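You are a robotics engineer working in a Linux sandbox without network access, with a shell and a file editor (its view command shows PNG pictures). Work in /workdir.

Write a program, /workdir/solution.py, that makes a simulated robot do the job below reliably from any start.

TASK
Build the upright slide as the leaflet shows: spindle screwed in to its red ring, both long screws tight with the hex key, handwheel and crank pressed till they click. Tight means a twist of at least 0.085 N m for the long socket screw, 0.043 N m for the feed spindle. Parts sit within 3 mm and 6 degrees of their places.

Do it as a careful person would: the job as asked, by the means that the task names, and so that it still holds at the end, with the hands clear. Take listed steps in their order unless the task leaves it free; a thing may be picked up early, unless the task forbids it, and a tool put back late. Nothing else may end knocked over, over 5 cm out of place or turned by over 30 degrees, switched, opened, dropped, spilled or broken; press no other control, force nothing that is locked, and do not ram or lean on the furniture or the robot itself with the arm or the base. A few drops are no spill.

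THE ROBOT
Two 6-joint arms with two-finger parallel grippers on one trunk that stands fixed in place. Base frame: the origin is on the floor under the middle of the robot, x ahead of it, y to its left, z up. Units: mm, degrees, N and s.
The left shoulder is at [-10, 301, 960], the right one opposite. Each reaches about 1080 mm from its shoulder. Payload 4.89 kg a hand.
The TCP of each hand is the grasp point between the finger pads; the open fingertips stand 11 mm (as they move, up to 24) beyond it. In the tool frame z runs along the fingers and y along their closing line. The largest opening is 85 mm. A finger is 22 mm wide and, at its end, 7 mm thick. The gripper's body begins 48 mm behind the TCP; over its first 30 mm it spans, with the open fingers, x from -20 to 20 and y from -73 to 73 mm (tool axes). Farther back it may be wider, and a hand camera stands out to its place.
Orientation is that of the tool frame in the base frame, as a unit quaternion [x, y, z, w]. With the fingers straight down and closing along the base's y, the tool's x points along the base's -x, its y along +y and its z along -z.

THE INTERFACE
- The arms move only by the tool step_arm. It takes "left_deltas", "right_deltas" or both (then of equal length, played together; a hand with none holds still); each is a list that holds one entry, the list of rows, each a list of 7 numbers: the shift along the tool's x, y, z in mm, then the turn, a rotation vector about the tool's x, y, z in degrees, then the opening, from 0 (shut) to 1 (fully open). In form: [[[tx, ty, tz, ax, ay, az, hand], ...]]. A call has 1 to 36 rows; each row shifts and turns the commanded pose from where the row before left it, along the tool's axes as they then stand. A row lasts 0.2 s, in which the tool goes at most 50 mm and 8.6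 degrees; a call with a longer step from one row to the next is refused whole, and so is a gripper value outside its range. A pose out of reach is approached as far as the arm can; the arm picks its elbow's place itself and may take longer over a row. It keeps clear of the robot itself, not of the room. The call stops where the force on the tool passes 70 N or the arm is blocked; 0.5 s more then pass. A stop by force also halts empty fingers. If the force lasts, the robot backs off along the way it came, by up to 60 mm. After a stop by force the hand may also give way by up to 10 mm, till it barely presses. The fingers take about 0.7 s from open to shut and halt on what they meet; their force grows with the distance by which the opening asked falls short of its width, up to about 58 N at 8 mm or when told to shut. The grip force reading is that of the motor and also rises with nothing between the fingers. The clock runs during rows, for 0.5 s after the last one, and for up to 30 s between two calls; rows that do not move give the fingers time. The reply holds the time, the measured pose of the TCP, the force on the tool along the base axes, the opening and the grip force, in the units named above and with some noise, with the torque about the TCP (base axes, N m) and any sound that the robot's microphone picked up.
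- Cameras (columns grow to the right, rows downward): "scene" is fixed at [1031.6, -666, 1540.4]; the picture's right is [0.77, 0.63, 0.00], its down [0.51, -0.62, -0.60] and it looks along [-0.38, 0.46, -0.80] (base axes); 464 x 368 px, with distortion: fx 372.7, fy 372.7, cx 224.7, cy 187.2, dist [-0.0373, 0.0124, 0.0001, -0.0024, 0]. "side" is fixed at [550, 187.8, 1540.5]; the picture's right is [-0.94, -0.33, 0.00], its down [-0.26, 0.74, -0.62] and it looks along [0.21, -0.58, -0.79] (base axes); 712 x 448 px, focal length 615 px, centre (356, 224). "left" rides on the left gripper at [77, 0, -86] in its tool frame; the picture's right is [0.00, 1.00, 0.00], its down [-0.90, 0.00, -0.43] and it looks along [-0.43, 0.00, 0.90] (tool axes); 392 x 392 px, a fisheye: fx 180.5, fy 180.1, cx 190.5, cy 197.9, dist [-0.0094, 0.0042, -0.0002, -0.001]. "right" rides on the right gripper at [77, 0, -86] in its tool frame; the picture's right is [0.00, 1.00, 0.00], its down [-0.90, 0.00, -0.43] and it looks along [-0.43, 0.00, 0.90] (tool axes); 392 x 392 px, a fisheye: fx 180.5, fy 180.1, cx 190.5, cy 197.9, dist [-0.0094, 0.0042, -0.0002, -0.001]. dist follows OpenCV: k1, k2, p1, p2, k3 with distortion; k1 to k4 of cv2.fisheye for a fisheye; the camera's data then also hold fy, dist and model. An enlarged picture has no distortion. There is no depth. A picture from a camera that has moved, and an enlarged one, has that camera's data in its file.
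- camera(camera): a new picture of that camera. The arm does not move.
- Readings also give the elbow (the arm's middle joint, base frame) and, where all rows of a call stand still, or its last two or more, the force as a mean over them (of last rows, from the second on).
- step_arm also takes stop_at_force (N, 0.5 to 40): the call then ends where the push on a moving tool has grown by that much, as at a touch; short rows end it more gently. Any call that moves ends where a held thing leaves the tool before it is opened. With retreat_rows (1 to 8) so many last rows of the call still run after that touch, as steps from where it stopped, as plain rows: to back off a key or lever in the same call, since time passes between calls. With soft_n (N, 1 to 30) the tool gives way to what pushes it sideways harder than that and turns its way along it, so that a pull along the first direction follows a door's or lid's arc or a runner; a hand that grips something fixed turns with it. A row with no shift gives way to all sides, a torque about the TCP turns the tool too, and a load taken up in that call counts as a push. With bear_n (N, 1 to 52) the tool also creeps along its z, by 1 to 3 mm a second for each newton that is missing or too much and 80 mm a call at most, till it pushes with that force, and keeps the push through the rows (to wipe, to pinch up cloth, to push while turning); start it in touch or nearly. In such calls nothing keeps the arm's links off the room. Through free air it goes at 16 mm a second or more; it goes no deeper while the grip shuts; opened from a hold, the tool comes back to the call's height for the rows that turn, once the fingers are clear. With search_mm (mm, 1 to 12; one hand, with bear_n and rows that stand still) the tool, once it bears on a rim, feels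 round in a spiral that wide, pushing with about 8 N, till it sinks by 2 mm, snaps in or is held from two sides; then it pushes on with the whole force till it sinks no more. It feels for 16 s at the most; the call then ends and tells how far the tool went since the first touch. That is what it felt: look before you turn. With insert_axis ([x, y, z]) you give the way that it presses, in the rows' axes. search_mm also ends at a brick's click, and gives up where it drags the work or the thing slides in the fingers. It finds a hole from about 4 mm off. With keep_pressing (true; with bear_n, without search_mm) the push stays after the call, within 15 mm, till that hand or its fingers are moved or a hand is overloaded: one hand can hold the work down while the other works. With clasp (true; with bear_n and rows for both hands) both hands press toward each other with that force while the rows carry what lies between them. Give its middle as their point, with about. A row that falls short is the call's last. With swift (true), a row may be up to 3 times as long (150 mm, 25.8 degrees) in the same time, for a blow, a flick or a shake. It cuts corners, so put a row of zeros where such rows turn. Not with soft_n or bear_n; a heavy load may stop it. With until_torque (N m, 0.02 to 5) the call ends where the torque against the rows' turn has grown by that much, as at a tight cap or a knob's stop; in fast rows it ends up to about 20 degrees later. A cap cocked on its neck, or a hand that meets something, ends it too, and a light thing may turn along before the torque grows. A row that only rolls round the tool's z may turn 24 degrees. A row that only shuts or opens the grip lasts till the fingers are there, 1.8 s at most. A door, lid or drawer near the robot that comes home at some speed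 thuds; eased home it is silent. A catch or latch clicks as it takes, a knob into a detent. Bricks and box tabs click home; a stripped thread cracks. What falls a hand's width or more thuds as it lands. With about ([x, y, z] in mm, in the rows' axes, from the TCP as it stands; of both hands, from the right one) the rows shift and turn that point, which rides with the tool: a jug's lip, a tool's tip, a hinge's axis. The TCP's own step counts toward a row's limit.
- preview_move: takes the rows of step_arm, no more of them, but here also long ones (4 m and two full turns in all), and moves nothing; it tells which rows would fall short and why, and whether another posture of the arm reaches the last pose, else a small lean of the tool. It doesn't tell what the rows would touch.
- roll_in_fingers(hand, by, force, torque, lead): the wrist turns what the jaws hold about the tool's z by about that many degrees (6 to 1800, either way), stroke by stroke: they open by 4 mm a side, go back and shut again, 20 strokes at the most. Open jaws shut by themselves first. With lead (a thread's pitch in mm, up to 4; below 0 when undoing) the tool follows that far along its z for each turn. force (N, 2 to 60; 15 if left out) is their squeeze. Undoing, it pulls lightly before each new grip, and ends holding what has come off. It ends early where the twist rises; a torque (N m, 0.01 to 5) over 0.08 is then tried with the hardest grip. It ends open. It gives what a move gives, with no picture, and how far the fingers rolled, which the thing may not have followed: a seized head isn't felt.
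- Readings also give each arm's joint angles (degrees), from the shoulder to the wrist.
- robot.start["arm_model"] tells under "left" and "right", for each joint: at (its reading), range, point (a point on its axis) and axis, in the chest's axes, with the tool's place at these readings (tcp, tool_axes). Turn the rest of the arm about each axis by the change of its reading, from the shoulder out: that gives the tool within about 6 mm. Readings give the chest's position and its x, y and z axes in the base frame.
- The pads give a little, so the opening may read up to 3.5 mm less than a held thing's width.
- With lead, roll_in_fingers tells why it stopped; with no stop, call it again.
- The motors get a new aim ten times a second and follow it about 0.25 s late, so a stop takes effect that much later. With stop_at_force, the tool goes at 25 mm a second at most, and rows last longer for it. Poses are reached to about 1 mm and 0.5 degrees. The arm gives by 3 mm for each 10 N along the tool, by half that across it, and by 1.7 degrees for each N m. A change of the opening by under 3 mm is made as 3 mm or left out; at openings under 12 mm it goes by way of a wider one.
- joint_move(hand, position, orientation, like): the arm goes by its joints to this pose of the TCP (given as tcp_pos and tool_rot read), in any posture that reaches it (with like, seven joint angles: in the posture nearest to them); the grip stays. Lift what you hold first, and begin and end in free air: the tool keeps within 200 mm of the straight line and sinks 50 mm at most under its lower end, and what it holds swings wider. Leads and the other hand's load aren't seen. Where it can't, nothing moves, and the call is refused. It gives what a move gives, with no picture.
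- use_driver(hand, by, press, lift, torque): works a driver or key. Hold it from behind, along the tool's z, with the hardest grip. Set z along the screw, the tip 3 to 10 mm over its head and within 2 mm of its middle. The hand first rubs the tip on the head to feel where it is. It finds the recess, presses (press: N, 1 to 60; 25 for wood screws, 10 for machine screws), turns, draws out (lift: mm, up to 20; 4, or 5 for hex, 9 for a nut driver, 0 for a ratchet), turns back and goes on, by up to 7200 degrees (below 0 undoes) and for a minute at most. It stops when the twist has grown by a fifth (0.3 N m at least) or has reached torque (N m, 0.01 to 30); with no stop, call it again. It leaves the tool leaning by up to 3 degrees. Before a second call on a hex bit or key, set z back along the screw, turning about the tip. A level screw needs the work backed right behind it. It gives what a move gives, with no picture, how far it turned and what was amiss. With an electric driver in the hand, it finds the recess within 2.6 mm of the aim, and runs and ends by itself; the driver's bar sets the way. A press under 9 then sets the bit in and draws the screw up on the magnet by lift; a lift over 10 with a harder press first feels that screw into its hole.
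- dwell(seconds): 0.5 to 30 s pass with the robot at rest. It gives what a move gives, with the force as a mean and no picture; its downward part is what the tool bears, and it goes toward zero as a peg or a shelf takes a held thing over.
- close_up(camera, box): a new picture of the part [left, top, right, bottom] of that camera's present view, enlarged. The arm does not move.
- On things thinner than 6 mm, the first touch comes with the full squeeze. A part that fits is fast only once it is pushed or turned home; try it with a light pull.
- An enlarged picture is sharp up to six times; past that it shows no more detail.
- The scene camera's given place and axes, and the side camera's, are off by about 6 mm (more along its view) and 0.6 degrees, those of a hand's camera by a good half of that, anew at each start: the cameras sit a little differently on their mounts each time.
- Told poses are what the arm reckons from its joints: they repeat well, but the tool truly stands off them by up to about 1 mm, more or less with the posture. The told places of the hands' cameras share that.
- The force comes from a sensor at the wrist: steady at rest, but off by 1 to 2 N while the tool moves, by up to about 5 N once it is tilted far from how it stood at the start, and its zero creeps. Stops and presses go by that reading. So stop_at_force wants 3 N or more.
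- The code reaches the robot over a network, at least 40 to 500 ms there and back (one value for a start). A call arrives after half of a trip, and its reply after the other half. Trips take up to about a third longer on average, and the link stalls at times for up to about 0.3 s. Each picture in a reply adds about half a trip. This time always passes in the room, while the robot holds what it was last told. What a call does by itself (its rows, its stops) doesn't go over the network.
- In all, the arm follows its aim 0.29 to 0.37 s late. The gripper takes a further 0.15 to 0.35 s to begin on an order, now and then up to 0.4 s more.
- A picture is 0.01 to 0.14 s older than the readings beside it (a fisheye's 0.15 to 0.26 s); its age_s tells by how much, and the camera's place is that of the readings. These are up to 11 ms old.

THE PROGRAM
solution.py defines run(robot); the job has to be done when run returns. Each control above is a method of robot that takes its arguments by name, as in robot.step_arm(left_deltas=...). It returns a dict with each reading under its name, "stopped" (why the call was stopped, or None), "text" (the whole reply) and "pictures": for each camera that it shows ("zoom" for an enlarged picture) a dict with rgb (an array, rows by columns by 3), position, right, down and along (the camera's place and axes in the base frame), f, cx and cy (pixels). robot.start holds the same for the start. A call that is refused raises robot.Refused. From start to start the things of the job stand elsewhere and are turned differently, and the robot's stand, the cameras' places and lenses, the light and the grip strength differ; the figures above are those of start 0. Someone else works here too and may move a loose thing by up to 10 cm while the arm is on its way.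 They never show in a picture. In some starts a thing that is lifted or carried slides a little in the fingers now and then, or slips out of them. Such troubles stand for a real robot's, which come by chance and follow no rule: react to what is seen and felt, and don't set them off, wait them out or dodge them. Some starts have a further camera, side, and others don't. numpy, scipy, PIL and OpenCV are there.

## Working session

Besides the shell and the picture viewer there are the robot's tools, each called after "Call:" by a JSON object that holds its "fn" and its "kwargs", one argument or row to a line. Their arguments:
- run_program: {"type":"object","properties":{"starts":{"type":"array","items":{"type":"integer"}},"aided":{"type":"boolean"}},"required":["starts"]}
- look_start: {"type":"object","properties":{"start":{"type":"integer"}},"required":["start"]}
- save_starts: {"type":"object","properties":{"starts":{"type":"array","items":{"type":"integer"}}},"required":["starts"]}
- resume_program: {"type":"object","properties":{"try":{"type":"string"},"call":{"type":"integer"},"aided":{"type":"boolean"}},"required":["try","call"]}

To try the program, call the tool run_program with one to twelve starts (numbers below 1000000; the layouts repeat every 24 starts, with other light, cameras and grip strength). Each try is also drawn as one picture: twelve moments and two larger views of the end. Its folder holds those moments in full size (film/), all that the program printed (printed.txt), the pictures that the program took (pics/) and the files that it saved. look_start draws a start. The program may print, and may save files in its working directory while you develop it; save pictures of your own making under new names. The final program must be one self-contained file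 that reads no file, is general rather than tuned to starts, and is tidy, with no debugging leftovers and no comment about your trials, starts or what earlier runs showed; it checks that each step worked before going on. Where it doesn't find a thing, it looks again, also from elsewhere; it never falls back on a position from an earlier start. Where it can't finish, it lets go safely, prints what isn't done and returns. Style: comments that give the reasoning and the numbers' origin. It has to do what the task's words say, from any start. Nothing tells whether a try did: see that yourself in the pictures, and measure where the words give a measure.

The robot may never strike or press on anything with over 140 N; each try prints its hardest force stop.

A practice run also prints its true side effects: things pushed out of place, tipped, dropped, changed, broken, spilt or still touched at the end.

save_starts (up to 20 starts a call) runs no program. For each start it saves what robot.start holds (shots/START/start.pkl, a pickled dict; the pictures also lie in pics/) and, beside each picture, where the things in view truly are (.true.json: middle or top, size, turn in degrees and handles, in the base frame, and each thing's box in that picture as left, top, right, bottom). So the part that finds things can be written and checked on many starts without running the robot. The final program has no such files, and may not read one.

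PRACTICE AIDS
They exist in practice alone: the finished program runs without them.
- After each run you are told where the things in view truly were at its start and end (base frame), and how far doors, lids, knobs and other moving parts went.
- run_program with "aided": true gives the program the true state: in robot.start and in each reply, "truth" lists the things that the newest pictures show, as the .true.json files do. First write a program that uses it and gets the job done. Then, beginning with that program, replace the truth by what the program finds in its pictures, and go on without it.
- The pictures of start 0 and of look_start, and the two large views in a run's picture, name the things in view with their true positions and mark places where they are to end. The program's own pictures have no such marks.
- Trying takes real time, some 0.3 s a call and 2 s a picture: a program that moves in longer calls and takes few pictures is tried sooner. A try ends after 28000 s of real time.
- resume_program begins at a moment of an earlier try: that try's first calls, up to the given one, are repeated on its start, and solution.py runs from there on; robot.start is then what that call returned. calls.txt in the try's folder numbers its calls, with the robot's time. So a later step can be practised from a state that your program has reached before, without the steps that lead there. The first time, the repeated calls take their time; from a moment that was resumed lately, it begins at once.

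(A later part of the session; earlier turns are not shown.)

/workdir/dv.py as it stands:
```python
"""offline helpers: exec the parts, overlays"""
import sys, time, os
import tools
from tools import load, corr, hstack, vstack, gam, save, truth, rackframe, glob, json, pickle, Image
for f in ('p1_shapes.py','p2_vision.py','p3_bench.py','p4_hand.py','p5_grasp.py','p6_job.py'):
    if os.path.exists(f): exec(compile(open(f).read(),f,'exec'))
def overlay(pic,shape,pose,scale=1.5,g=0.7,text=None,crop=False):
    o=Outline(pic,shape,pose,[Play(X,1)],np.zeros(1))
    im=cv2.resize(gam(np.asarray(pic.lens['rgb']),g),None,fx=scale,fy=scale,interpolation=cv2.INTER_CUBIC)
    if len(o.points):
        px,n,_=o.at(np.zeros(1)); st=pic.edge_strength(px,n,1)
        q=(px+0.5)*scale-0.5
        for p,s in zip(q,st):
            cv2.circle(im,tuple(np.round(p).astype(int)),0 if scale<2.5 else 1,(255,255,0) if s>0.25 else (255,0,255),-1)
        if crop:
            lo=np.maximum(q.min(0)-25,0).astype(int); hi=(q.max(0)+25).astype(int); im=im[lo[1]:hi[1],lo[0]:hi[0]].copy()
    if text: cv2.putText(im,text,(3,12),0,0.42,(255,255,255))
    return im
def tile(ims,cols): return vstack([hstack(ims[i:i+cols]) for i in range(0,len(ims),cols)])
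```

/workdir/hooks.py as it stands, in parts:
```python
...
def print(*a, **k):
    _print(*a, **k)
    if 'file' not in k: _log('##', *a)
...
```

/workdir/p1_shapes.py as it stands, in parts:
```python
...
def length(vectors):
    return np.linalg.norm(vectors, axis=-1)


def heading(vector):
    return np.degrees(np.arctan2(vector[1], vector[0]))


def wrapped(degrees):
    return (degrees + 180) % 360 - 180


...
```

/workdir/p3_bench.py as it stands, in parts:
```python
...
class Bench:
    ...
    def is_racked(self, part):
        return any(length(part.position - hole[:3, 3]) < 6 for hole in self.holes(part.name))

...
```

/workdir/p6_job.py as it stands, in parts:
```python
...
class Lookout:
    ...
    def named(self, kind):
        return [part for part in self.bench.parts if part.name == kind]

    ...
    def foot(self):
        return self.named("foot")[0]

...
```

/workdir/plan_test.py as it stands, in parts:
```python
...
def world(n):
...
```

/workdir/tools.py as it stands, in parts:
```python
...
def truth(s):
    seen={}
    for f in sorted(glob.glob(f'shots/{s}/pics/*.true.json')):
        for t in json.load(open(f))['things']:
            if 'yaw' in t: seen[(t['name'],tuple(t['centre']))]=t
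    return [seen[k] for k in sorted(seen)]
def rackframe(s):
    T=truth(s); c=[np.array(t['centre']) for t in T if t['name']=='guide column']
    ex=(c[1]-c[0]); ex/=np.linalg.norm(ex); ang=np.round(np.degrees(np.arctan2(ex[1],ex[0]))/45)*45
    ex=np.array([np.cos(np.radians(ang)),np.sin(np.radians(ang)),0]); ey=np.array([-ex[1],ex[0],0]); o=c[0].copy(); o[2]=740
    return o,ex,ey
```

```bash
cd /workdir && sed -n 300,600p p6_job.py; cat hooks.py; cat ed.py
```

```text
    def lower_onto(self, place, entry, is_rest=True):
        """Lowers the held part to a place that it starts to enter `entry` higher.

        The hand is sent well below a place where the part should come to rest, so that it is
        felt there.  If it is held up on the way, it is lifted a little and tried slightly aside.
        """
        hand, part = self.hand, self.hand.held
        self.hover(place, entry + 12)
        height, slack = entry + 1, min(3, 0.7 * entry)
        for nudge in NUDGES:
            hand.settle(shift(nudge + (height + 2) * Z) @ place @ inverse(hand.hold), hand.hold[:3, 3])
            hand.lower(height + 2 + 9 * is_rest, force=8, step=1.6, soft_n=3)
            height = part.position[2] - place[2, 3]
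            if abs(height) < slack:
                return
            if height < 0:
                break
            if height > entry - slack:
                # A blow on the rim may have turned the part between the pads.
                hand.rise(5)
                hand.measure_hold()
        if part.name in ("spindle", "screw") and height < 10:
            # A thread catches at the first touch, and would bring the whole slide along.
            hand.line(turn(Z, 100, part.position) @ hand.pose)
        hand.rise(entry + 12 - height, step=5)
        raise Setback(f"the {part.name} does not go home")

    def let_go(self, place):
        hand = self.hand
        part, hand.held = hand.held, None
        hand.set_fingers(min(hand.width + 2 * RELEASE_GAP + 1, FULL_OPENING))
        part.pose = place
        hand.back_off()

    def set_down(self, places):
        """Puts the held part on the mat, at the first of the places that has room for the hand."""
        hand = self.hand
        place = next((place for place in places if best_placing(
            hand, hand.held, hand.hold, hand.width, [place], HOVER) is not None), None)
        if place is None:
            raise Setback(f"no room to put the {hand.held.name} down")
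        hand.travel(shift(14 * Z) @ place @ inverse(hand.hold))
        hand.measure_hold()
        hand.settle(shift(10 * Z) @ place @ inverse(hand.hold), within=1)
        if not hand.lower(20, force=6, step=1.6):
            raise Setback("the mat was not felt")
        self.let_go(place)

    def rack(self, part, spins=EVERY_SPIN):
        """Stands a part in its hole in the rack."""
        hand, hole = self.hand, self.bench.free_hole(part)
        places = [hole @ turn(Z, spin) for spin in spins]
        if hand.held is not part:
            self.fetch(part, places, RACK_DEPTH + 12)
        place = self.placing(places, RACK_DEPTH + 12)
        mouth = Thing(RACK_MOUTHS[part.name], hole @ shift(RACK_DEPTH * Z))
        place = self.aim([mouth], place @ inverse(hand.hold)) @ place
        self.lower_onto(place, RACK_DEPTH)
        self.let_go(place)

    def put_away(self):
        """Frees the hand of what it holds."""
        part = self.hand.held
        if part is None:
            return
        if part.name in RACK_HOLES:
            return self.rack(part)
        rest = upright(part.middle * [1, 1, 0] + self.bench.height * Z) @ resting(part.name, 90 * (part.name == "crank"))
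        self.set_down(self.free_places(Thing(part.shape, rest)))


# ---------------------------------------------------------------------------------------- job

# Where a part goes on the foot: its x, the height of its underside when home and when it first
# meets its seat, the faces to aim by with their x and height, and the ways it may be turned.
Seat = namedtuple("Seat", "kind x home entry marks spins", defaults=[EVERY_SPIN])
COLUMN_TOPS = [(COLUMN_TOP, x, 112) for x in BOTH_COLUMNS]
COLUMN_SEATS = [Seat("column", x, 12, 22, [(FOOT_HOLE, x, 22)]) for x in BOTH_COLUMNS]
RING_SEATS = [Seat("buffer ring", x, 22, 112, [(COLUMN_TOP, x, 112)]) for x in BOTH_COLUMNS]
TABLE_SEAT = Seat("table", 0, 30, 112, COLUMN_TOPS, [0])
SPINDLE_SEAT = Seat("spindle", 0, 70, 72, [(NUT_MOUTH, 0, 72)])
THRUST_SEAT = Seat("thrust ring", 0, 104.5, 146, COLUMN_TOPS)
PLATE_SEAT = Seat("head plate", 0, 108, 146, COLUMN_TOPS, [0, 180])
SCREW_SEATS = [Seat("screw", x, 12, 124, [(PLATE_HOLE, x, 124)]) for x in BOTH_COLUMNS]
COLLAR_SEAT = Seat("collar", 0, 124, 146, [(SPINDLE_TOP, 0, 146)])
WHEEL_SEAT = Seat("handwheel", 0, 138.2, 146, [(COLLAR_TOP, 0, 136)], [0])
CRANK_SEAT = Seat("crank", CRANK_OFFSET, 146, 153, [(CRANK_HOLE, CRANK_OFFSET, 153)])
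RING_FALL = 24  # the palm would meet the column's top 18 mm before a buffer ring is down
# Threads: the way down to the stop, the pitch, and a twist of about twice what counts as tight.
SPINDLE_TRAVEL, SPINDLE_PITCH, SPINDLE_TWIST = 9.0, 1.5, 0.1
SCREW_TRAVEL, SCREW_PITCH, SCREW_TWIST, SOCKET_DEPTH = 6.0, 1.0, 0.15, 4.0
PRESS_FORCES = (25, 38, 50)  # push fits take up to 45 N
ATTEMPTS = 6


class Job(Handler):
    """The steps of the leaflet."""

    def has_room(self):
        """Whether the hand can fit the table and turn the key where the foot stands."""
        hand, pose = self.hand, self.foot.pose
        obstacles = hand.obstacles(ignore=[self.foot])
        low = [pose @ tool_pose((0, -4, 73), yaw) for yaw in (0, 180)]
        high = [pose @ tool_pose((x, 0, 285), yaw) for x in BOTH_COLUMNS for yaw in range(0, 360, 60)]
        return (sum(hand.clearance(tool, obstacles, 68, enough=25) < 25 for tool in high) <= 2
                and any(hand.clearance(tool, obstacles, 44) > 5 for tool in low))

    def ready_foot(self):
        self.put_away()
        for _ in range(4):
            self.inspect(self.foot)
            if self.has_room():
                self.read_label(self.foot)
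                self.built = [self.foot]
                return
            self.relocate(self.foot, self.has_room)
        raise Setback("no room round the foot")

    def bring(self, seat, fall=0):
        """Fetches a part and holds it on its seat, or `fall` above; returns its place."""
        hand, entry = self.hand, seat.entry - seat.home - fall

        def places():
            return [self.foot.pose @ upright([seat.x, 0, seat.home + fall], spin) for spin in seat.spins]

        if hand.held is None or hand.held.name != seat.kind:
            self.put_away()
            self.fetch(next(part for part in self.named(seat.kind) if part not in self.built), places(), entry + 12)
        like = self.placing(places(), entry + 12) @ inverse(hand.hold)
        self.track_foot(like)
        marks = [Thing(shape, self.foot.pose @ shift([x, 0, z])) for shape, x, z in seat.marks]
        place = self.aim(marks, like) @ self.placing(places(), entry + 12)
        self.lower_onto(place, entry, is_rest=not fall)
        self.built.append(hand.held)
        return shift(-fall * Z) @ place

    def fit(self, seat, fall=0):
        self.let_go(self.bring(seat, fall))

    def screw_in_spindle(self):
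        """Rolls the spindle in by hand until its red ring stops it, and feels that it is down."""
        hand, spindle = self.hand, self.built[-1]
        if hand.held is not spindle:
            self.track_foot()
            self.close_round(spindle)
        hand.held = None
        for _ in range(5):
            stopped = hand.call("roll_in_fingers", hand=hand.name, by=1800, force=20,
                                torque=SPINDLE_TWIST, lead=SPINDLE_PITCH)
            if stopped:
                break
        hand.opening = hand.width
        hand.back_off()
        spindle.pose = self.foot.pose @ shift((SPINDLE_SEAT.home - SPINDLE_TRAVEL) * Z)
        proud = hand.touch(carry(spindle.pose, spindle.shape.high * Z))
        hand.rise(15)
        if not stopped or "twist" not in stopped or proud > HEIGHT_SLACK:
            spindle.pose = shift(max(proud, 0) * Z) @ spindle.pose
            raise Setback("the spindle is not down to its ring")

    def close_round(self, part):
        """Puts the open fingers round a fitted part."""
        hand = self.hand
        grasp = next(grasps(hand, part, [0], GRIPS[part.name].ways), None)
        if grasp is None:
            raise Setback(f"no room for the fingers round the {part.name}")
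        hand.travel(shift(HOVER * Z) @ grasp.pose)
        hand.set_fingers(grasp.opening)
        hand.settle(shift(HOVER * Z) @ grasp.pose)
        if hand.lower(HOVER, force=6, step=2.5):
            hand.rise(HOVER)
            raise Setback(f"the fingers met something above the {part.name}")

    def tighten(self, seat):
        """Drives a screw with the key until the twist rises with the head down on the plate."""
        hand, key = self.hand, self.named("key")[0]
        screw = min(self.named("screw"), key=lambda screw: length(screw.position - carry(self.foot.pose, seat.x * X)))

        def places():
            return [upright(carry(screw.pose, screw.shape.high * Z), spin) for spin in EVERY_SPIN]

        if hand.held is not key:
            self.put_away()
            self.fetch(key, places(), 12)
        like = self.placing(places(), 12) @ inverse(hand.hold)
        self.track_foot(like)
        screw.pose = self.aim([Thing(SCREW_HEAD, places()[0])], like) @ screw.pose
        bottom = self.foot.position[2] + seat.home - SCREW_TRAVEL
        for _ in range(6):
            place = self.placing(places(), 12)
            self.hover(place, 10)
            hand.settle(shift(5 * Z) @ place @ inverse(hand.hold), hand.hold[:3, 3])
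            stopped = hand.call("use_driver", hand=hand.name, by=3000, press=10, lift=5, torque=SCREW_TWIST)
            proud = key.position[2] + SOCKET_DEPTH - screw.shape.high[2] - bottom
            turned = re.search(r"turned: (-?[\d.]+)", hand.reply["text"])
            sunk = float(turned[1]) / 360 * SCREW_PITCH if turned else 0
            screw.pose = shift(-np.clip(sunk, 0, screw.position[2] - bottom) * Z) @ screw.pose
            hand.rise(10 + places()[0][2, 3] - key.position[2], step=4)
            if stopped and "twist" in stopped and abs(proud) < HEIGHT_SLACK:
                return
        raise Setback("the screw does not come tight")

    def return_key(self):
        key = self.named("key")[0]
        askew = length(rotation_between(key.pose, self.bench.free_hole(key)))
        if self.hand.held is key or not self.bench.is_racked(key) or askew > 15:
            self.rack(key, [0])

    def press(self):
        """Presses the part last fitted with shut fingertips, harder and harder until it clicks."""
        hand, part = self.hand, self.built[-1]
        hand.touch(carry(part.pose, part.shape.high * Z))
        hand.sounds.clear()
        for force in PRESS_FORCES:
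            hand.play([np.zeros(6)] * 10, bear_n=force)
            if hand.sounds:
                break
        hand.back_off()
        if not hand.sounds:
            raise Setback(f"the {part.name} did not click")
        part.pose = shift(-1.2 * Z) @ part.pose

    def clear_hands(self):
        self.put_away()
        self.hand.travel(self.hand.raised(self.hand.pose, self.bench.height + 300))

    def steps(self):
        do = functools.partial
        return [("finding the bench", self.find_bench),
                ("setting out the foot", self.ready_foot),
                *[("fitting a column", do(self.fit, seat)) for seat in COLUMN_SEATS],
                *[("fitting a buffer ring", do(self.fit, seat, RING_FALL)) for seat in RING_SEATS],
                ("fitting the table", do(self.fit, TABLE_SEAT)),
                ("starting the spindle", do(self.bring, SPINDLE_SEAT)),
                ("screwing the spindle in", self.screw_in_spindle),
                ("fitting the thrust ring", do(self.fit, THRUST_SEAT)),
                ("fitting the head plate", do(self.fit, PLATE_SEAT)),
                *[("putting a screw in", do(self.fit, seat)) for seat in SCREW_SEATS],
                *[("tightening a screw", do(self.tighten, seat)) for seat in SCREW_SEATS],
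                ("putting the key back", self.return_key),
                ("fitting the collar", do(self.fit, COLLAR_SEAT)),
                ("fitting the handwheel", do(self.fit, WHEEL_SEAT)),
                ("pressing the handwheel home", self.press),
                ("fitting the crank", do(self.fit, CRANK_SEAT)),
                ("pressing the crank home", self.press),
                ("leaving the key as it stood", self.return_key),
                ("clearing the hands", self.clear_hands)]

    def attempt(self, step):
        """Tries a step until it works; False if it never does."""
        for _ in range(ATTEMPTS):
            try:
                if self.lost:
                    self.survey()
                step()
                return True
            except Setback as trouble:
                print(f"  setback: {trouble}")
                self.setbacks += 1
                if isinstance(trouble, Dropped):
                    self.lose(trouble.part)
        return False


def run(robot):
    job = Job(robot)
    steps = job.steps()
    for number, (name, step) in enumerate(steps):
        if not job.attempt(step):
            print("Not done:", "; ".join(name for name, _ in steps[number:]))
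            return
    print("The upright slide is built.")


# ---- development hooks (never part of the final program)
import pickle as _pk, time as _time, traceback as _tb, sys as _sys
_LOG = open('log.txt', 'w'); _N = [0]; _R = {}; _KEEP = []
np.set_printoptions(precision=2, suppress=True, linewidth=220)
def _log(*a):
    print(f"[{_R.get('t', 0):6.1f}|{_R.get('n', 0):3d}]", *a, file=_LOG); _LOG.flush()
_print = print
def print(*a, **k):
    _print(*a, **k)
    if 'file' not in k: _log('##', *a)
class _Robot:
    def __init__(s, r): s._r = r; s.start = r.start; s.Refused = r.Refused
    def __getattr__(s, name):
        def f(**k):
            r = getattr(s._r, name)(**k); _R['n'] = _R.get('n', 0) + 1; _R['t'] = r.get('time', _R.get('t', 0))
            if r.get('truth'): _R['truth'] = r['truth']
            h = _R.get('hand')
            if h and name not in ('close_up', 'camera') and (set(k) - {h + '_deltas'} or r['stopped'] or 'heard' in r['text']):
                _log('   ', name, {a: b for a, b in k.items() if 'deltas' not in a and a != 'hand'}, r[h + '_tcp_pos'], 'F', r[h + '_ft_force'], 'T', r[h + '_torque'], 'w', r[h + '_gripper_width'], (r['stopped'] or '')[:70],
                     *[l for l in r['text'].split('\n') if not l.startswith(('left', 'right', 'time', 'chest', 'stopped'))])
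            return r
        return f
def _truth(p):
    T = [t for t in _R.get('truth', []) if 'centre' in t]
    if not T: return ''
    t = min(T, key=lambda t: length(np.array(t['centre']) - p))
    return f"truth {t['name']} {np.array(t['centre']) - p} tilt {t.get('tilt')}" if length(np.array(t['centre']) - p) < 15 else ''
_match = match
def match(picture, thing, plays):
    m = _match(picture, thing, plays); who = _sys._getframe(1).f_code.co_name
    if who == '<genexpr>' or who == 'match_lying':
        f = _sys._getframe(1)
        while f.f_code.co_name in ('<genexpr>', 'match_lying'): f = f.f_back
        who = f.f_code.co_name
    if who in ('recognise', 'sight'): return m
    _N[0] += 1; name = thing.name or 'face'
    _log(f"  match{_N[0]} {who} {name} q{m.quality:.2f}", m.amounts, m.pose[:3, 3], _truth(Thing(thing.shape, m.pose).middle) if thing.name else '')
    try:
        was = thing.pose; thing.pose = m.pose; o = Outline(picture, thing, [Play(X, 1)], np.zeros(1)); thing.pose = was
        im = (255 * (np.asarray(picture.lens['rgb']) / 255.) ** 0.7).astype(np.uint8)
        if len(o.points):
            px, n, _ = o.at(np.zeros(1))
            for p, st in zip(px, picture.edge_strength(px, n, 1)): cv2.circle(im, tuple(int(v) for v in np.round(p)), 0, (255, 255, 0) if st > 0.25 else (255, 0, 255), -1)
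        cv2.putText(im, f"{_N[0]} {who} {name} {m.quality:.2f}", (3, 14), 0, 0.5, (255, 255, 255))
        cv2.imwrite(f'm{_N[0]:03d}.jpg', im[..., ::-1], [1, 92])
        sh = lambda s: next((k for k, v in SHAPES.items() if v is s), None) or vars(s)
        _pk.dump(dict(who=who, lens=picture.lens, pose=picture.pose, tool=picture.tool, name=thing.name, shape=vars(thing.shape), start=was, found=m.pose, plays=[tuple(p) for p in plays],
                      blockers=[(vars(b.shape), b.pose) for b in picture.blockers if b is not thing]), open(f'm{_N[0]:03d}.pkl', 'wb'))
    except Exception: _log(_tb.format_exc())
    return m
def _wrap(cls, name, show=lambda s, a, r: r):
    old = getattr(cls, name)
    def new(s, *a, **k):
        if cls is Job and s.hand: _R['hand'] = s.hand.name
        t = _time.process_time()
        try: r = old(s, *a, **k)
        except Setback as e: _log(name, 'RAISED', e); raise
        _log(name, show(s, a, r), f'cpu {_time.process_time() - t:.1f}'); return r
    setattr(cls, name, new)
def _p(T): return None if T is None else f"{T[:3, 3]} z{T[:3, 2]} yaw {heading(-T[:3, 0]):.0f}"
_wrap(Job, 'pick', lambda s, a, r: (a[0].name, _p(a[1].pose), a[1].opening, 'w', s.hand.width, 'hold', _p(s.hand.hold)))
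_wrap(Job, 'survey', lambda s, a, r: [(p.name, p.middle.round().tolist()) for p in s.bench.parts if not s.bench.is_racked(p) and p not in s.built])
_wrap(Job, 'lower_onto', lambda s, a, r: ('miss', s.hand.held.position - a[0][:3, 3]))
_wrap(Hand, 'touch'); _wrap(Job, 'relocate', lambda s, a, r: (a[0].name, a[0].middle))
_wrap(Job, 'attempt', lambda s, a, r: ('=======', getattr(a[0], 'func', a[0]).__name__, [x[:2] for x in getattr(a[0], 'args', ())[:1]], r))
_wrap(Job, 'read_label', lambda s, a, r: heading(a[0].pose[:3, 0]))
_wrap(Hand, 'calibrate', lambda s, a, r: ((inverse(NOMINAL_MOUNT) @ s.mount)[:3, 3], rotation_between(NOMINAL_MOUNT, s.mount), r[0, 2] - 104))
_wrap(Hand, 'measure_hold', lambda s, a, r: (r, _p(s.hold)))
_wrap(Hand, 'look', lambda s, a, r: f"tilt {np.degrees(np.arccos((r.eye - a[0])[2] / length(r.eye - a[0]))):.0f} dist {length(r.eye - a[0]):.0f} f {r.lens['f']:.0f}")
_settle, _follow = Hand.settle, Hand.follow
def _s(s, goal, point=(0, 0, 0), **k):
    out = []
    def note(): out.append(f"{carry(goal, point) - carry(s.pose, point)} {length(rotation_between(s.pose, goal)):.2f}")
    def f(*a, **kw): r = _follow(s, *a, **kw); note(); return r
    note(); s.follow = f
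    try: _settle(s, goal, point, **k)
    finally: del s.follow; _log('  settle', *out)
Hand.settle = _s
_run = run
def run(robot):
    try: _run(_Robot(robot))
    except Exception: _log(_tb.format_exc()); raise
def sub(f,a,b,n=1):
    s=open(f).read(); assert s.count(a)>=1,(f,a); open(f,'w').write(s.replace(a,b) if n==0 else s.replace(a,b,n))
def between(f,a,b,new):
    s=open(f).read(); i=s.index(a); j=s.index(b,i+1) if b else len(s); open(f,'w').write(s[:i]+new+s[j:])
```

```bash
cd /workdir && cat mock.py; cat dbg2.py; cat sheet.py; cat lay.py
```

```text
"""runs the whole program on a kinematic stand-in: true places, perfect matches"""
import sys
import dv
from dv import *
from plan_test import names
G=dv.__dict__
class Mock:
    class Refused(Exception): pass
    def __init__(s,n):
        s.start=pickle.load(open(f'shots/{n}/start.pkl','rb')); s.state={k:v for k,v in s.start.items() if k!='pictures'}; s.T={}; s.t=0; s.n=0; s.width=0; s.pics=0
        for h in ('left','right'):
            T=shift(s.start[h+'_tcp_pos']); T[:3,:3]=Rotation.from_quat(s.start[h+'_tool_rot']).as_matrix(); s.T[h]=T
    def reply(s,stopped=None,text=''):
        s.n+=1
        for h,T in s.T.items(): s.state[h+'_tcp_pos']=T[:3,3].tolist(); s.state[h+'_tool_rot']=Rotation.from_matrix(T[:3,:3]).as_quat().tolist()
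        return dict(s.state,stopped=stopped,text=text,time=s.t)
    def step_arm(s,**k):
        h='left' if 'left_deltas' in k else 'right'; rows=k[h+'_deltas'][0]; assert 1<=len(rows)<=36
        for r in rows:
            assert length(r[:3])<=50 and length(r[3:6])<=8.6 and 0<=r[6]<=1,r
            D=shift(r[:3]); D[:3,:3]=Rotation.from_rotvec(r[3:6],degrees=True).as_matrix(); s.T[h]=s.T[h]@D; s.t+=0.2
            if r[6]>0: s.width=0
            s.state[h+'_gripper_width']=max(r[6]*85,s.width)
        s.t+=1
        return s.reply(text='heard: snap' if 'bear_n' in k else '')
    def close_up(s,camera,box):
        C=s.T[camera]@NOMINAL_MOUNT; s.pics+=1
        return dict(s.reply(),pictures={'zoom':dict(rgb=np.zeros((8,8,3),np.uint8),right=C[:3,0],down=C[:3,1],along=C[:3,2],position=C[:3,3],f=500,cx=4,cy=4)})
    def roll_in_fingers(s,hand,**k):
        s.T[hand]=shift(-9*Z)@s.T[hand]; s.width=0; s.state[hand+'_gripper_width']=18; s.t+=140; return s.reply('the twist rose')
    def use_driver(s,hand,**k):
        s.T[hand]=shift(-15*Z)@s.T[hand]@turn(Z,0); s.t+=160; return s.reply('the twist has grown','turned: 2100')
def simulate(n,verbose=False):
    r=Mock(n); out=[]
    G['match']=lambda pic,thing,plays:Match(thing.pose,0.9,np.zeros(len(plays))); G['edge_fit']=lambda p,t:0
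    o,ex,ey=rackframe(n); G['rack_guesses']=lambda p:[(1,upright(o,heading(ex)))]
    Hand.calibrate=lambda s,si,a,height_error:a
    Picture.likeness=lambda s,c,p:np.float32([c is G['LABEL']])
    todo=[t for t in truth(n) if t['name'] in names]
    def recognise(s,pics,kind,rests,instead_of=()):
        t=next((t for t in todo if names[t['name']]==kind),None)
        if t is None: return Thing(SHAPES[kind],s.frame@shift([150,-330,0])@resting(kind,90*(kind=='crank')),kind)
        todo.remove(t); return Thing(SHAPES[kind],upright([*t['centre'][:2],740],t['yaw']+{'crank':-90,'foot':180}.get(kind,0))@resting(kind,90*(kind=='crank')),kind)
    Bench.recognise=recognise
    def lower(s,distance,force,step=3,**o):
        f=sys._getframe(1); who=f.f_code.co_name
        if who=='lower_onto' and f.f_locals['is_rest']: s.line(shift(-(distance-9)*Z)@s.pose,step); return True
        if who in('touch','set_down'): s.line(shift(-(12 if who=='touch' else 10)*Z)@s.pose,step); return True
        s.line(shift(-distance*Z)@s.pose,step)
        if who=='pick':
            r.width=f.f_locals['grasp'].width; g=f.f_locals['grasp']; lean=round(np.degrees(np.arccos(-g.pose[2,2])))
            if sys._getframe(2).f_code.co_name!='fetch' or lean>20: out.append(f"{sys._getframe(2).f_code.co_name} {f.f_locals['part'].name} {lean}")
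        return False
    Hand.lower=lower
    look=Hand.look
    def looked(s,point,*a,**k):
        p=look(s,point,*a,**k); tilt=np.degrees(np.arccos((p.eye-point)[2]/length(p.eye-point))); who=sys._getframe(1)
        if tilt>10 and who.f_code.co_name in('aim','inspect'): out.append(f"{who.f_code.co_name}:{getattr(who.f_locals.get('part') or s.held,'name','')}@{tilt:.0f}")
        return p
    Hand.look=looked
    G['print']=lambda *a:out.append('>>'+' '.join(map(str,a)))
    t0=time.time()
    try: run(r)
    finally: Hand.look=look
    print(n,*out,f'{r.n} calls {r.pics} pics {r.t:.0f}s cpu {time.time()-t0:.0f}',sep=' | ',flush=True)
if __name__=='__main__':
    for n in (map(int,sys.argv[1:]) if sys.argv[1:] else range(24)): simulate(n)
from mock import *
import traceback
def why(s,p,load,opening=None,ignore=()):
    ob=s.obstacles(ignore); gs=[s.clearance(p,([t],lo[None],hi[None]),opening,load=load) for t,lo,hi in zip(*ob)]; i=int(np.argmin(gs))
    sys.stdout.write(f'   {p[:3,3].round()} {p[:3,2].round(2)} dist {length((p[:3,3]-s.shoulder)[:2]):.0f} gap {gs[i]:.1f} {ob[0][i].name or i}\n')
old=Hand.travel
def travel(s,b):
    if s.route(b) is None:
        for p in (s.pose,b): why(s,p,s.load())
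        sys.stdout.write(' '.join(f.name for f in traceback.extract_stack()[-6:])+'\n'); raise KeyError
    return old(s,b)
Hand.travel=travel
oldp=Handler.placing
def placing(s,places,lift):
    try: return oldp(s,places,lift)
    except Setback:
        for p in places[:3]: why(s.hand,p@inverse(s.hand.hold),None,s.hand.width+8,[s.hand.held]); why(s.hand,shift(lift*Z)@p@inverse(s.hand.hold),None,s.hand.width+8,[s.hand.held])
        sys.stdout.write(' '.join(f.name for f in traceback.extract_stack()[-6:])+'\n'); raise KeyError
Handler.placing=placing
for n in sys.argv[1:]:
    try: sys.stdout.write(n+'\n'); simulate(int(n))
    except KeyError: pass
import sys,glob,cv2,numpy as np
d=sys.argv[1]; sel=sys.argv[2:]
fs=sorted(glob.glob(f'runs/{d}/m*.jpg'))
if sel:
    ids=[]
    for s in sel: ids+=list(range(int(s.split('-')[0]),int(s.split('-')[-1])+1))
    fs=[f for f in fs if int(f[-7:-4]) in ids]
S=380 if len(fs)<=12 else 300; C=4 if len(fs)<=12 else 5
if len(fs)<=4: S=600; C=2
ims=[cv2.resize(cv2.imread(f),(S,S),interpolation=cv2.INTER_AREA) for f in fs]
while len(ims)%C: ims.append(np.zeros((S,S,3),np.uint8))
cv2.imwrite('tmp/sheet.png',np.vstack([np.hstack(ims[i:i+C]) for i in range(0,len(ims),C)]))
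from plan_test import *
ims=[]
for n in map(int,sys.argv[1:]):
    j=world(n); b=j.bench; S=0.75; im=np.full((620,500,3),255,np.uint8)
    xs,ys=np.meshgrid(np.arange(500)/S-250,(250-np.arange(620)/S))
    P=carry(b.frame,np.stack([xs,ys,0*xs],-1))
    d=length((P-j.hand.shoulder)[...,:2])
    for r in (520,760,840,910): im[abs(d-r)<1]=(200,200,255)
    for z in (3,15,45,100):
        for t in b.known[1:]:
            m=t.distance(P+z*Z,2)<0; im[m]=(120,120,120) if not t.name else (0,120,0) if z<45 else (200,0,0)
    im[abs(xs+85)<1]=0
    for t in b.parts:
        q=carry(inverse(b.frame),t.middle); cv2.putText(im,t.name[:6],(int((q[0]+250)*S),int((250-q[1])*S)),0,0.35,(0,0,255))
    cv2.putText(im,str(n),(5,20),0,0.7,0); ims.append(im)
cv2.imwrite('tmp/lay.png',np.hstack(ims))
```

```bash
cd /workdir && cat dv.py; cat plan_test.py; ls runs | tail -8; python3 - <<'E'
from dv import *
for n in range(0,24,3):
    o,ex,ey=rackframe(n)
    for t in truth(n):
        if any(k in t['name'] for k in ('key','screw','spindle','column')) and 'centre' in t:
            c=np.array(t['centre'])-o
            if abs(c@ey-34)<60: print(n,t['name'],round(c@ex,1),round(c@ey,1),round(c[2],1),t.get('tilt'),round(wrapped(t['yaw']-heading(ex)),1),t.get('size'))
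E
```

```text
"""offline helpers: exec the parts, overlays"""
import sys, time, os
import tools
from tools import load, corr, hstack, vstack, gam, save, truth, rackframe, glob, json, pickle, Image
for f in ('p1_shapes.py','p2_vision.py','p3_bench.py','p4_hand.py','p5_grasp.py','p6_job.py'):
    if os.path.exists(f): exec(compile(open(f).read(),f,'exec'))
def overlay(pic,shape,pose,scale=1.5,g=0.7,text=None,crop=False):
    o=Outline(pic,shape,pose,[Play(X,1)],np.zeros(1))
    im=cv2.resize(gam(np.asarray(pic.lens['rgb']),g),None,fx=scale,fy=scale,interpolation=cv2.INTER_CUBIC)
    if len(o.points):
        px,n,_=o.at(np.zeros(1)); st=pic.edge_strength(px,n,1)
        q=(px+0.5)*scale-0.5
        for p,s in zip(q,st):
            cv2.circle(im,tuple(np.round(p).astype(int)),0 if scale<2.5 else 1,(255,255,0) if s>0.25 else (255,0,255),-1)
        if crop:
            lo=np.maximum(q.min(0)-25,0).astype(int); hi=(q.max(0)+25).astype(int); im=im[lo[1]:hi[1],lo[0]:hi[0]].copy()
    if text: cv2.putText(im,text,(3,12),0,0.42,(255,255,255))
    return im
def tile(ims,cols): return vstack([hstack(ims[i:i+cols]) for i in range(0,len(ims),cols)])
"""plans all grasps offline from the true places"""
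from dv import *
np.set_printoptions(precision=0,suppress=True)
names={'slide foot':'foot','red buffer ring':'buffer ring','slide table':'table','thrust ring':'thrust ring','head plate':'head plate','graduated collar':'collar','slide handwheel':'handwheel','crank handle':'crank'}
class R: pass
def setpose(h,T): h.reply=dict(h.reply); h.reply[h.name+'_tcp_pos']=T[:3,3]; h.reply[h.name+'_tool_rot']=Rotation.from_matrix(T[:3,:3]).as_quat()
def world(n):
    r=R(); r.start=pickle.load(open(f'shots/{n}/start.pkl','rb')); j=Job(r); o,ex,ey=rackframe(n); j.bench.set_frame(upright(o,heading(ex))); j.bench.unsurveyed=False
    mid=carry(j.bench.frame,[*(MAT_LOW+MAT_HIGH)/2,0]); j.hand=min(j.hands,key=lambda h:length(h.shoulder-mid))
    for h in j.hands: h.travel=(lambda h:lambda goal:setpose(h,goal))(h)
    j.hand.other.park()
    for t in truth(n):
        if t['name'] in names:
            k=names[t['name']]; j.bench.parts.append(Thing(SHAPES[k],upright([*t['centre'][:2],740],t['yaw']+{'crank':-90,'foot':180}.get(k,0))@resting(k,90*(k=='crank')),k))
    return j
if __name__=='__main__':
  for n in (map(int,sys.argv[1:]) if sys.argv[1:] else range(24)):
    j=world(n); out=[]; t0=time.time(); foot=j.foot; h=j.hand
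    def lean(g): return round(np.degrees(np.arccos(-g.pose[2,2])))
    def pick(part,g): j.last=(part,g)
    def set_down(places):
        part,g=j.last; out.append(f'move {part.name} lean {lean(g)} w{g.width} by {length(places[0][:3,3]-part.position):.0f}'); part.pose=places[0]
    def rack(key,spins): out.append(f'turn key {spins[0]}'); key.pose=j.bench.free_hole(key)@turn(Z,spins[0])
    j.pick=pick; j.set_down=set_down; j.rack=rack; j.inspect=j.read_label=lambda p:None
    try: j.ready_foot()
    except Setback as e: out.append(f'!!! {e}'); j.built=[foot]
    for seat in [*COLUMN_SEATS,*RING_SEATS,TABLE_SEAT,SPINDLE_SEAT,THRUST_SEAT,PLATE_SEAT,*SCREW_SEATS,Seat('key',-24,136,136,[]),COLLAR_SEAT,WHEEL_SEAT,CRANK_SEAT]:
        part=[p for p in j.named(seat.kind) if p not in j.built][0]; fall=RING_FALL*(seat.kind=='buffer ring')
        places=[foot.pose@upright([seat.x,0,seat.home+fall],s) for s in seat.spins]; lift=seat.entry-seat.home-fall+12
        try:
            j.fetch(part,places,lift); g=j.last[1]
            if lean(g) not in (0,20): out.append(f'{part.name} lean {lean(g)}')
            p=best_placing(h,part,g.hold,g.width,places,lift)
        except Setback as e: out.append(f'!!! {e}'); p=places[0]
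        if seat.kind=='key': part.pose=j.bench.free_hole(part); continue
        part.pose=shift(-(fall+{'spindle':9,'screw':6,'handwheel':1.2}.get(seat.kind,0))*Z)@p
        j.built.append(part)
    print(n,h.name,*out,f'{time.time()-t0:.0f}s',sep=' | ',flush=True)
021_start20
021_start21
021_start5
022_start0
023_start0
023_start20
024_start0
024_start20
0 feed spindle 90.0 0.0 46.0 0 -90.0 [18.0, 18.0, 85.0]
0 guide column 0.0 0.0 54.0 0 -90.0 [14.0, 13.0, 100.0]
0 guide column 45.0 0.0 54.0 0 -90.0 [14.0, 13.0, 100.0]
0 long socket screw -1.0 68.0 66.0 2 -90.0 [10.0, 10.0, 124.0]
0 long socket screw 35.0 68.0 66.0 2 -90.0 [10.0, 10.0, 124.0]
3 blue hex key 91.0 68.0 57.0 0 -90.0 [68.0, 16.0, 106.0]
3 feed spindle 90.0 0.0 46.0 0 -90.0 [18.0, 18.0, 85.0]
3 guide column 0.0 0.0 54.0 0 -90.0 [14.0, 13.0, 100.0]
3 guide column 45.0 0.0 54.0 0 -90.0 [14.0, 13.0, 100.0]
3 long socket screw -1.0 68.0 66.0 2 -90.0 [10.0, 10.0, 124.0]
3 long socket screw 35.0 68.0 66.0 2 -90.0 [10.0, 10.0, 124.0]
6 feed spindle 90.0 0.0 46.0 0 -90.0 [18.0, 18.0, 85.0]
6 guide column 0.0 0.0 54.0 0 -90.0 [14.0, 13.0, 100.0]
6 guide column 45.0 0.0 54.0 0 -90.0 [14.0, 13.0, 100.0]
6 long socket screw -1.0 68.0 66.0 2 -90.0 [10.0, 10.0, 124.0]
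6 long socket screw 35.0 68.0 66.0 2 -90.0 [10.0, 10.0, 124.0]
9 feed spindle 90.0 0.0 46.0 0 -90.0 [18.0, 18.0, 85.0]
9 guide column 0.0 0.0 54.0 0 -90.0 [14.0, 13.0, 100.0]
9 guide column 45.0 0.0 54.0 0 -90.0 [14.0, 13.0, 100.0]
9 long socket screw -1.0 68.0 66.0 2 -90.0 [10.0, 10.0, 124.0]
9 long socket screw 35.0 68.0 66.0 2 -90.0 [10.0, 10.0, 124.0]
12 feed spindle 90.0 0.0 46.0 0 -90.0 [18.0, 18.0, 85.0]
12 guide column 0.0 0.0 54.0 0 -90.0 [14.0, 13.0, 100.0]
12 guide column 45.0 0.0 54.0 0 -90.0 [14.0, 13.0, 100.0]
12 long socket screw -1.0 68.0 66.0 2 -90.0 [10.0, 10.0, 124.0]
12 long socket screw 35.0 68.0 66.0 2 -90.0 [10.0, 10.0, 124.0]
15 feed spindle 90.0 0.0 46.0 0 -90.0 [18.0, 18.0, 85.0]
15 guide column 0.0 0.0 54.0 0 -90.0 [14.0, 13.0, 100.0]
15 guide column 45.0 0.0 54.0 0 -90.0 [14.0, 13.0, 100.0]
15 long socket screw -1.0 68.0 66.0 2 -90.0 [10.0, 10.0, 124.0]
15 long socket screw 35.0 68.0 66.0 2 -90.0 [10.0, 10.0, 124.0]
18 feed spindle 90.0 0.0 46.0 0 -90.0 [18.0, 18.0, 85.0]
18 guide column 0.0 0.0 54.0 0 -90.0 [14.0, 13.0, 100.0]
18 guide column 45.0 0.0 54.0 0 -90.0 [14.0, 13.0, 100.0]
18 long socket screw -1.0 68.0 66.0 2 -90.0 [10.0, 10.0, 124.0]
18 long socket screw 35.0 68.0 66.0 2 -90.0 [10.0, 10.0, 124.0]
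21 feed spindle 90.0 0.0 46.0 0 -90.0 [18.0, 18.0, 85.0]
21 guide column 0.0 0.0 54.0 0 -90.0 [14.0, 13.0, 100.0]
21 guide column 45.0 0.0 54.0 0 -90.0 [14.0, 13.0, 100.0]
21 long socket screw -1.0 68.0 66.0 2 -90.0 [10.0, 10.0, 124.0]
21 long socket screw 35.0 68.0 66.0 2 -90.0 [10.0, 10.0, 124.0]
```

```bash
cd /workdir && python3 - <<'E'
from plan_test import *
for n in range(24):
    j=world(n); b=j.bench; h=j.hand
    d=lambda p,hh=h:round(length((p-hh.shoulder)[:2]))
    print(n,h.name,'frame',b.frame[:3,3].round(),round(heading(b.frame[:3,0])),'key',d(j.named('key')[0].position),'other arm',d(j.named('key')[0].position,h.other),'spindle',d(j.named('spindle')[0].position),'screws',[d(p.position) for p in j.named('screw')],'foot',d(j.foot.position),'max loose',max((d(p.middle),p.name) for p in b.parts if not b.is_racked(p)))
E
```

```text
0 right frame [ 685. -190.  740.] 0 key 776 other arm 898 spindle 751 screws [693, 725] foot 785 max loose (785, 'foot')
1 right frame [735. -90. 740.] 0 key 863 other arm 884 spindle 833 screws [784, 815] foot 825 max loose (866, 'collar')
2 right frame [ 735. -140.  740.] 0 key 841 other arm 910 spindle 815 screws [759, 792] foot 753 max loose (956, 'thrust ring')
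3 right frame [ 685. -140.  740.] 0 key 796 other arm 869 spindle 768 screws [715, 747] foot 778 max loose (873, 'buffer ring')
4 right frame [735. -90. 740.] 0 key 863 other arm 884 spindle 833 screws [784, 815] foot 820 max loose (1013, 'buffer ring')
5 right frame [ 685. -140.  740.] 0 key 796 other arm 869 spindle 768 screws [715, 747] foot 753 max loose (951, 'thrust ring')
6 right frame [ 735. -140.  740.] 0 key 841 other arm 910 spindle 815 screws [759, 792] foot 847 max loose (945, 'buffer ring')
7 right frame [ 735. -140.  740.] 0 key 841 other arm 910 spindle 815 screws [760, 792] foot 847 max loose (964, 'thrust ring')
8 right frame [785. -90. 740.] 0 key 908 other arm 928 spindle 879 screws [827, 859] foot 729 max loose (1028, 'buffer ring')
9 right frame [ 785. -190.  740.] 0 key 869 other arm 980 spindle 847 screws [784, 817] foot 897 max loose (897, 'foot')
10 left frame [513. 456. 740.] 45 key 492 other arm 1094 spindle 526 screws [413, 444] foot 659 max loose (826, 'handwheel')
11 right frame [785. -90. 740.] 0 key 908 other arm 928 spindle 879 screws [827, 859] foot 880 max loose (1016, 'collar')
12 right frame [785. -90. 740.] 0 key 908 other arm 928 spindle 879 screws [827, 859] foot 853 max loose (1005, 'buffer ring')
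13 right frame [ 685. -140.  740.] 0 key 796 other arm 869 spindle 768 screws [716, 747] foot 814 max loose (908, 'crank')
14 right frame [ 685. -140.  740.] 0 key 796 other arm 869 spindle 768 screws [715, 747] foot 767 max loose (879, 'buffer ring')
15 right frame [ 785. -140.  740.] 0 key 887 other arm 953 spindle 862 screws [804, 837] foot 886 max loose (1006, 'crank')
16 right frame [ 685. -190.  740.] 0 key 775 other arm 898 spindle 751 screws [692, 725] foot 749 max loose (881, 'buffer ring')
17 right frame [685. -90. 740.] 0 key 819 other arm 842 spindle 788 screws [741, 772] foot 859 max loose (924, 'thrust ring')
18 right frame [785. -90. 740.] 0 key 908 other arm 928 spindle 879 screws [827, 859] foot 847 max loose (1059, 'table')
19 right frame [685. -90. 740.] 0 key 819 other arm 842 spindle 788 screws [741, 772] foot 773 max loose (930, 'crank')
20 left frame [513. 456. 740.] 45 key 492 other arm 1094 spindle 526 screws [414, 444] foot 718 max loose (793, 'collar')
21 right frame [ 735. -190.  740.] 0 key 822 other arm 938 spindle 799 screws [738, 771] foot 781 max loose (869, 'table')
22 right frame [685. -90. 740.] 0 key 819 other arm 841 spindle 787 screws [741, 771] foot 728 max loose (904, 'thrust ring')
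23 right frame [685. -90. 740.] 0 key 819 other arm 841 spindle 787 screws [741, 771] foot 781 max loose (910, 'buffer ring')
```

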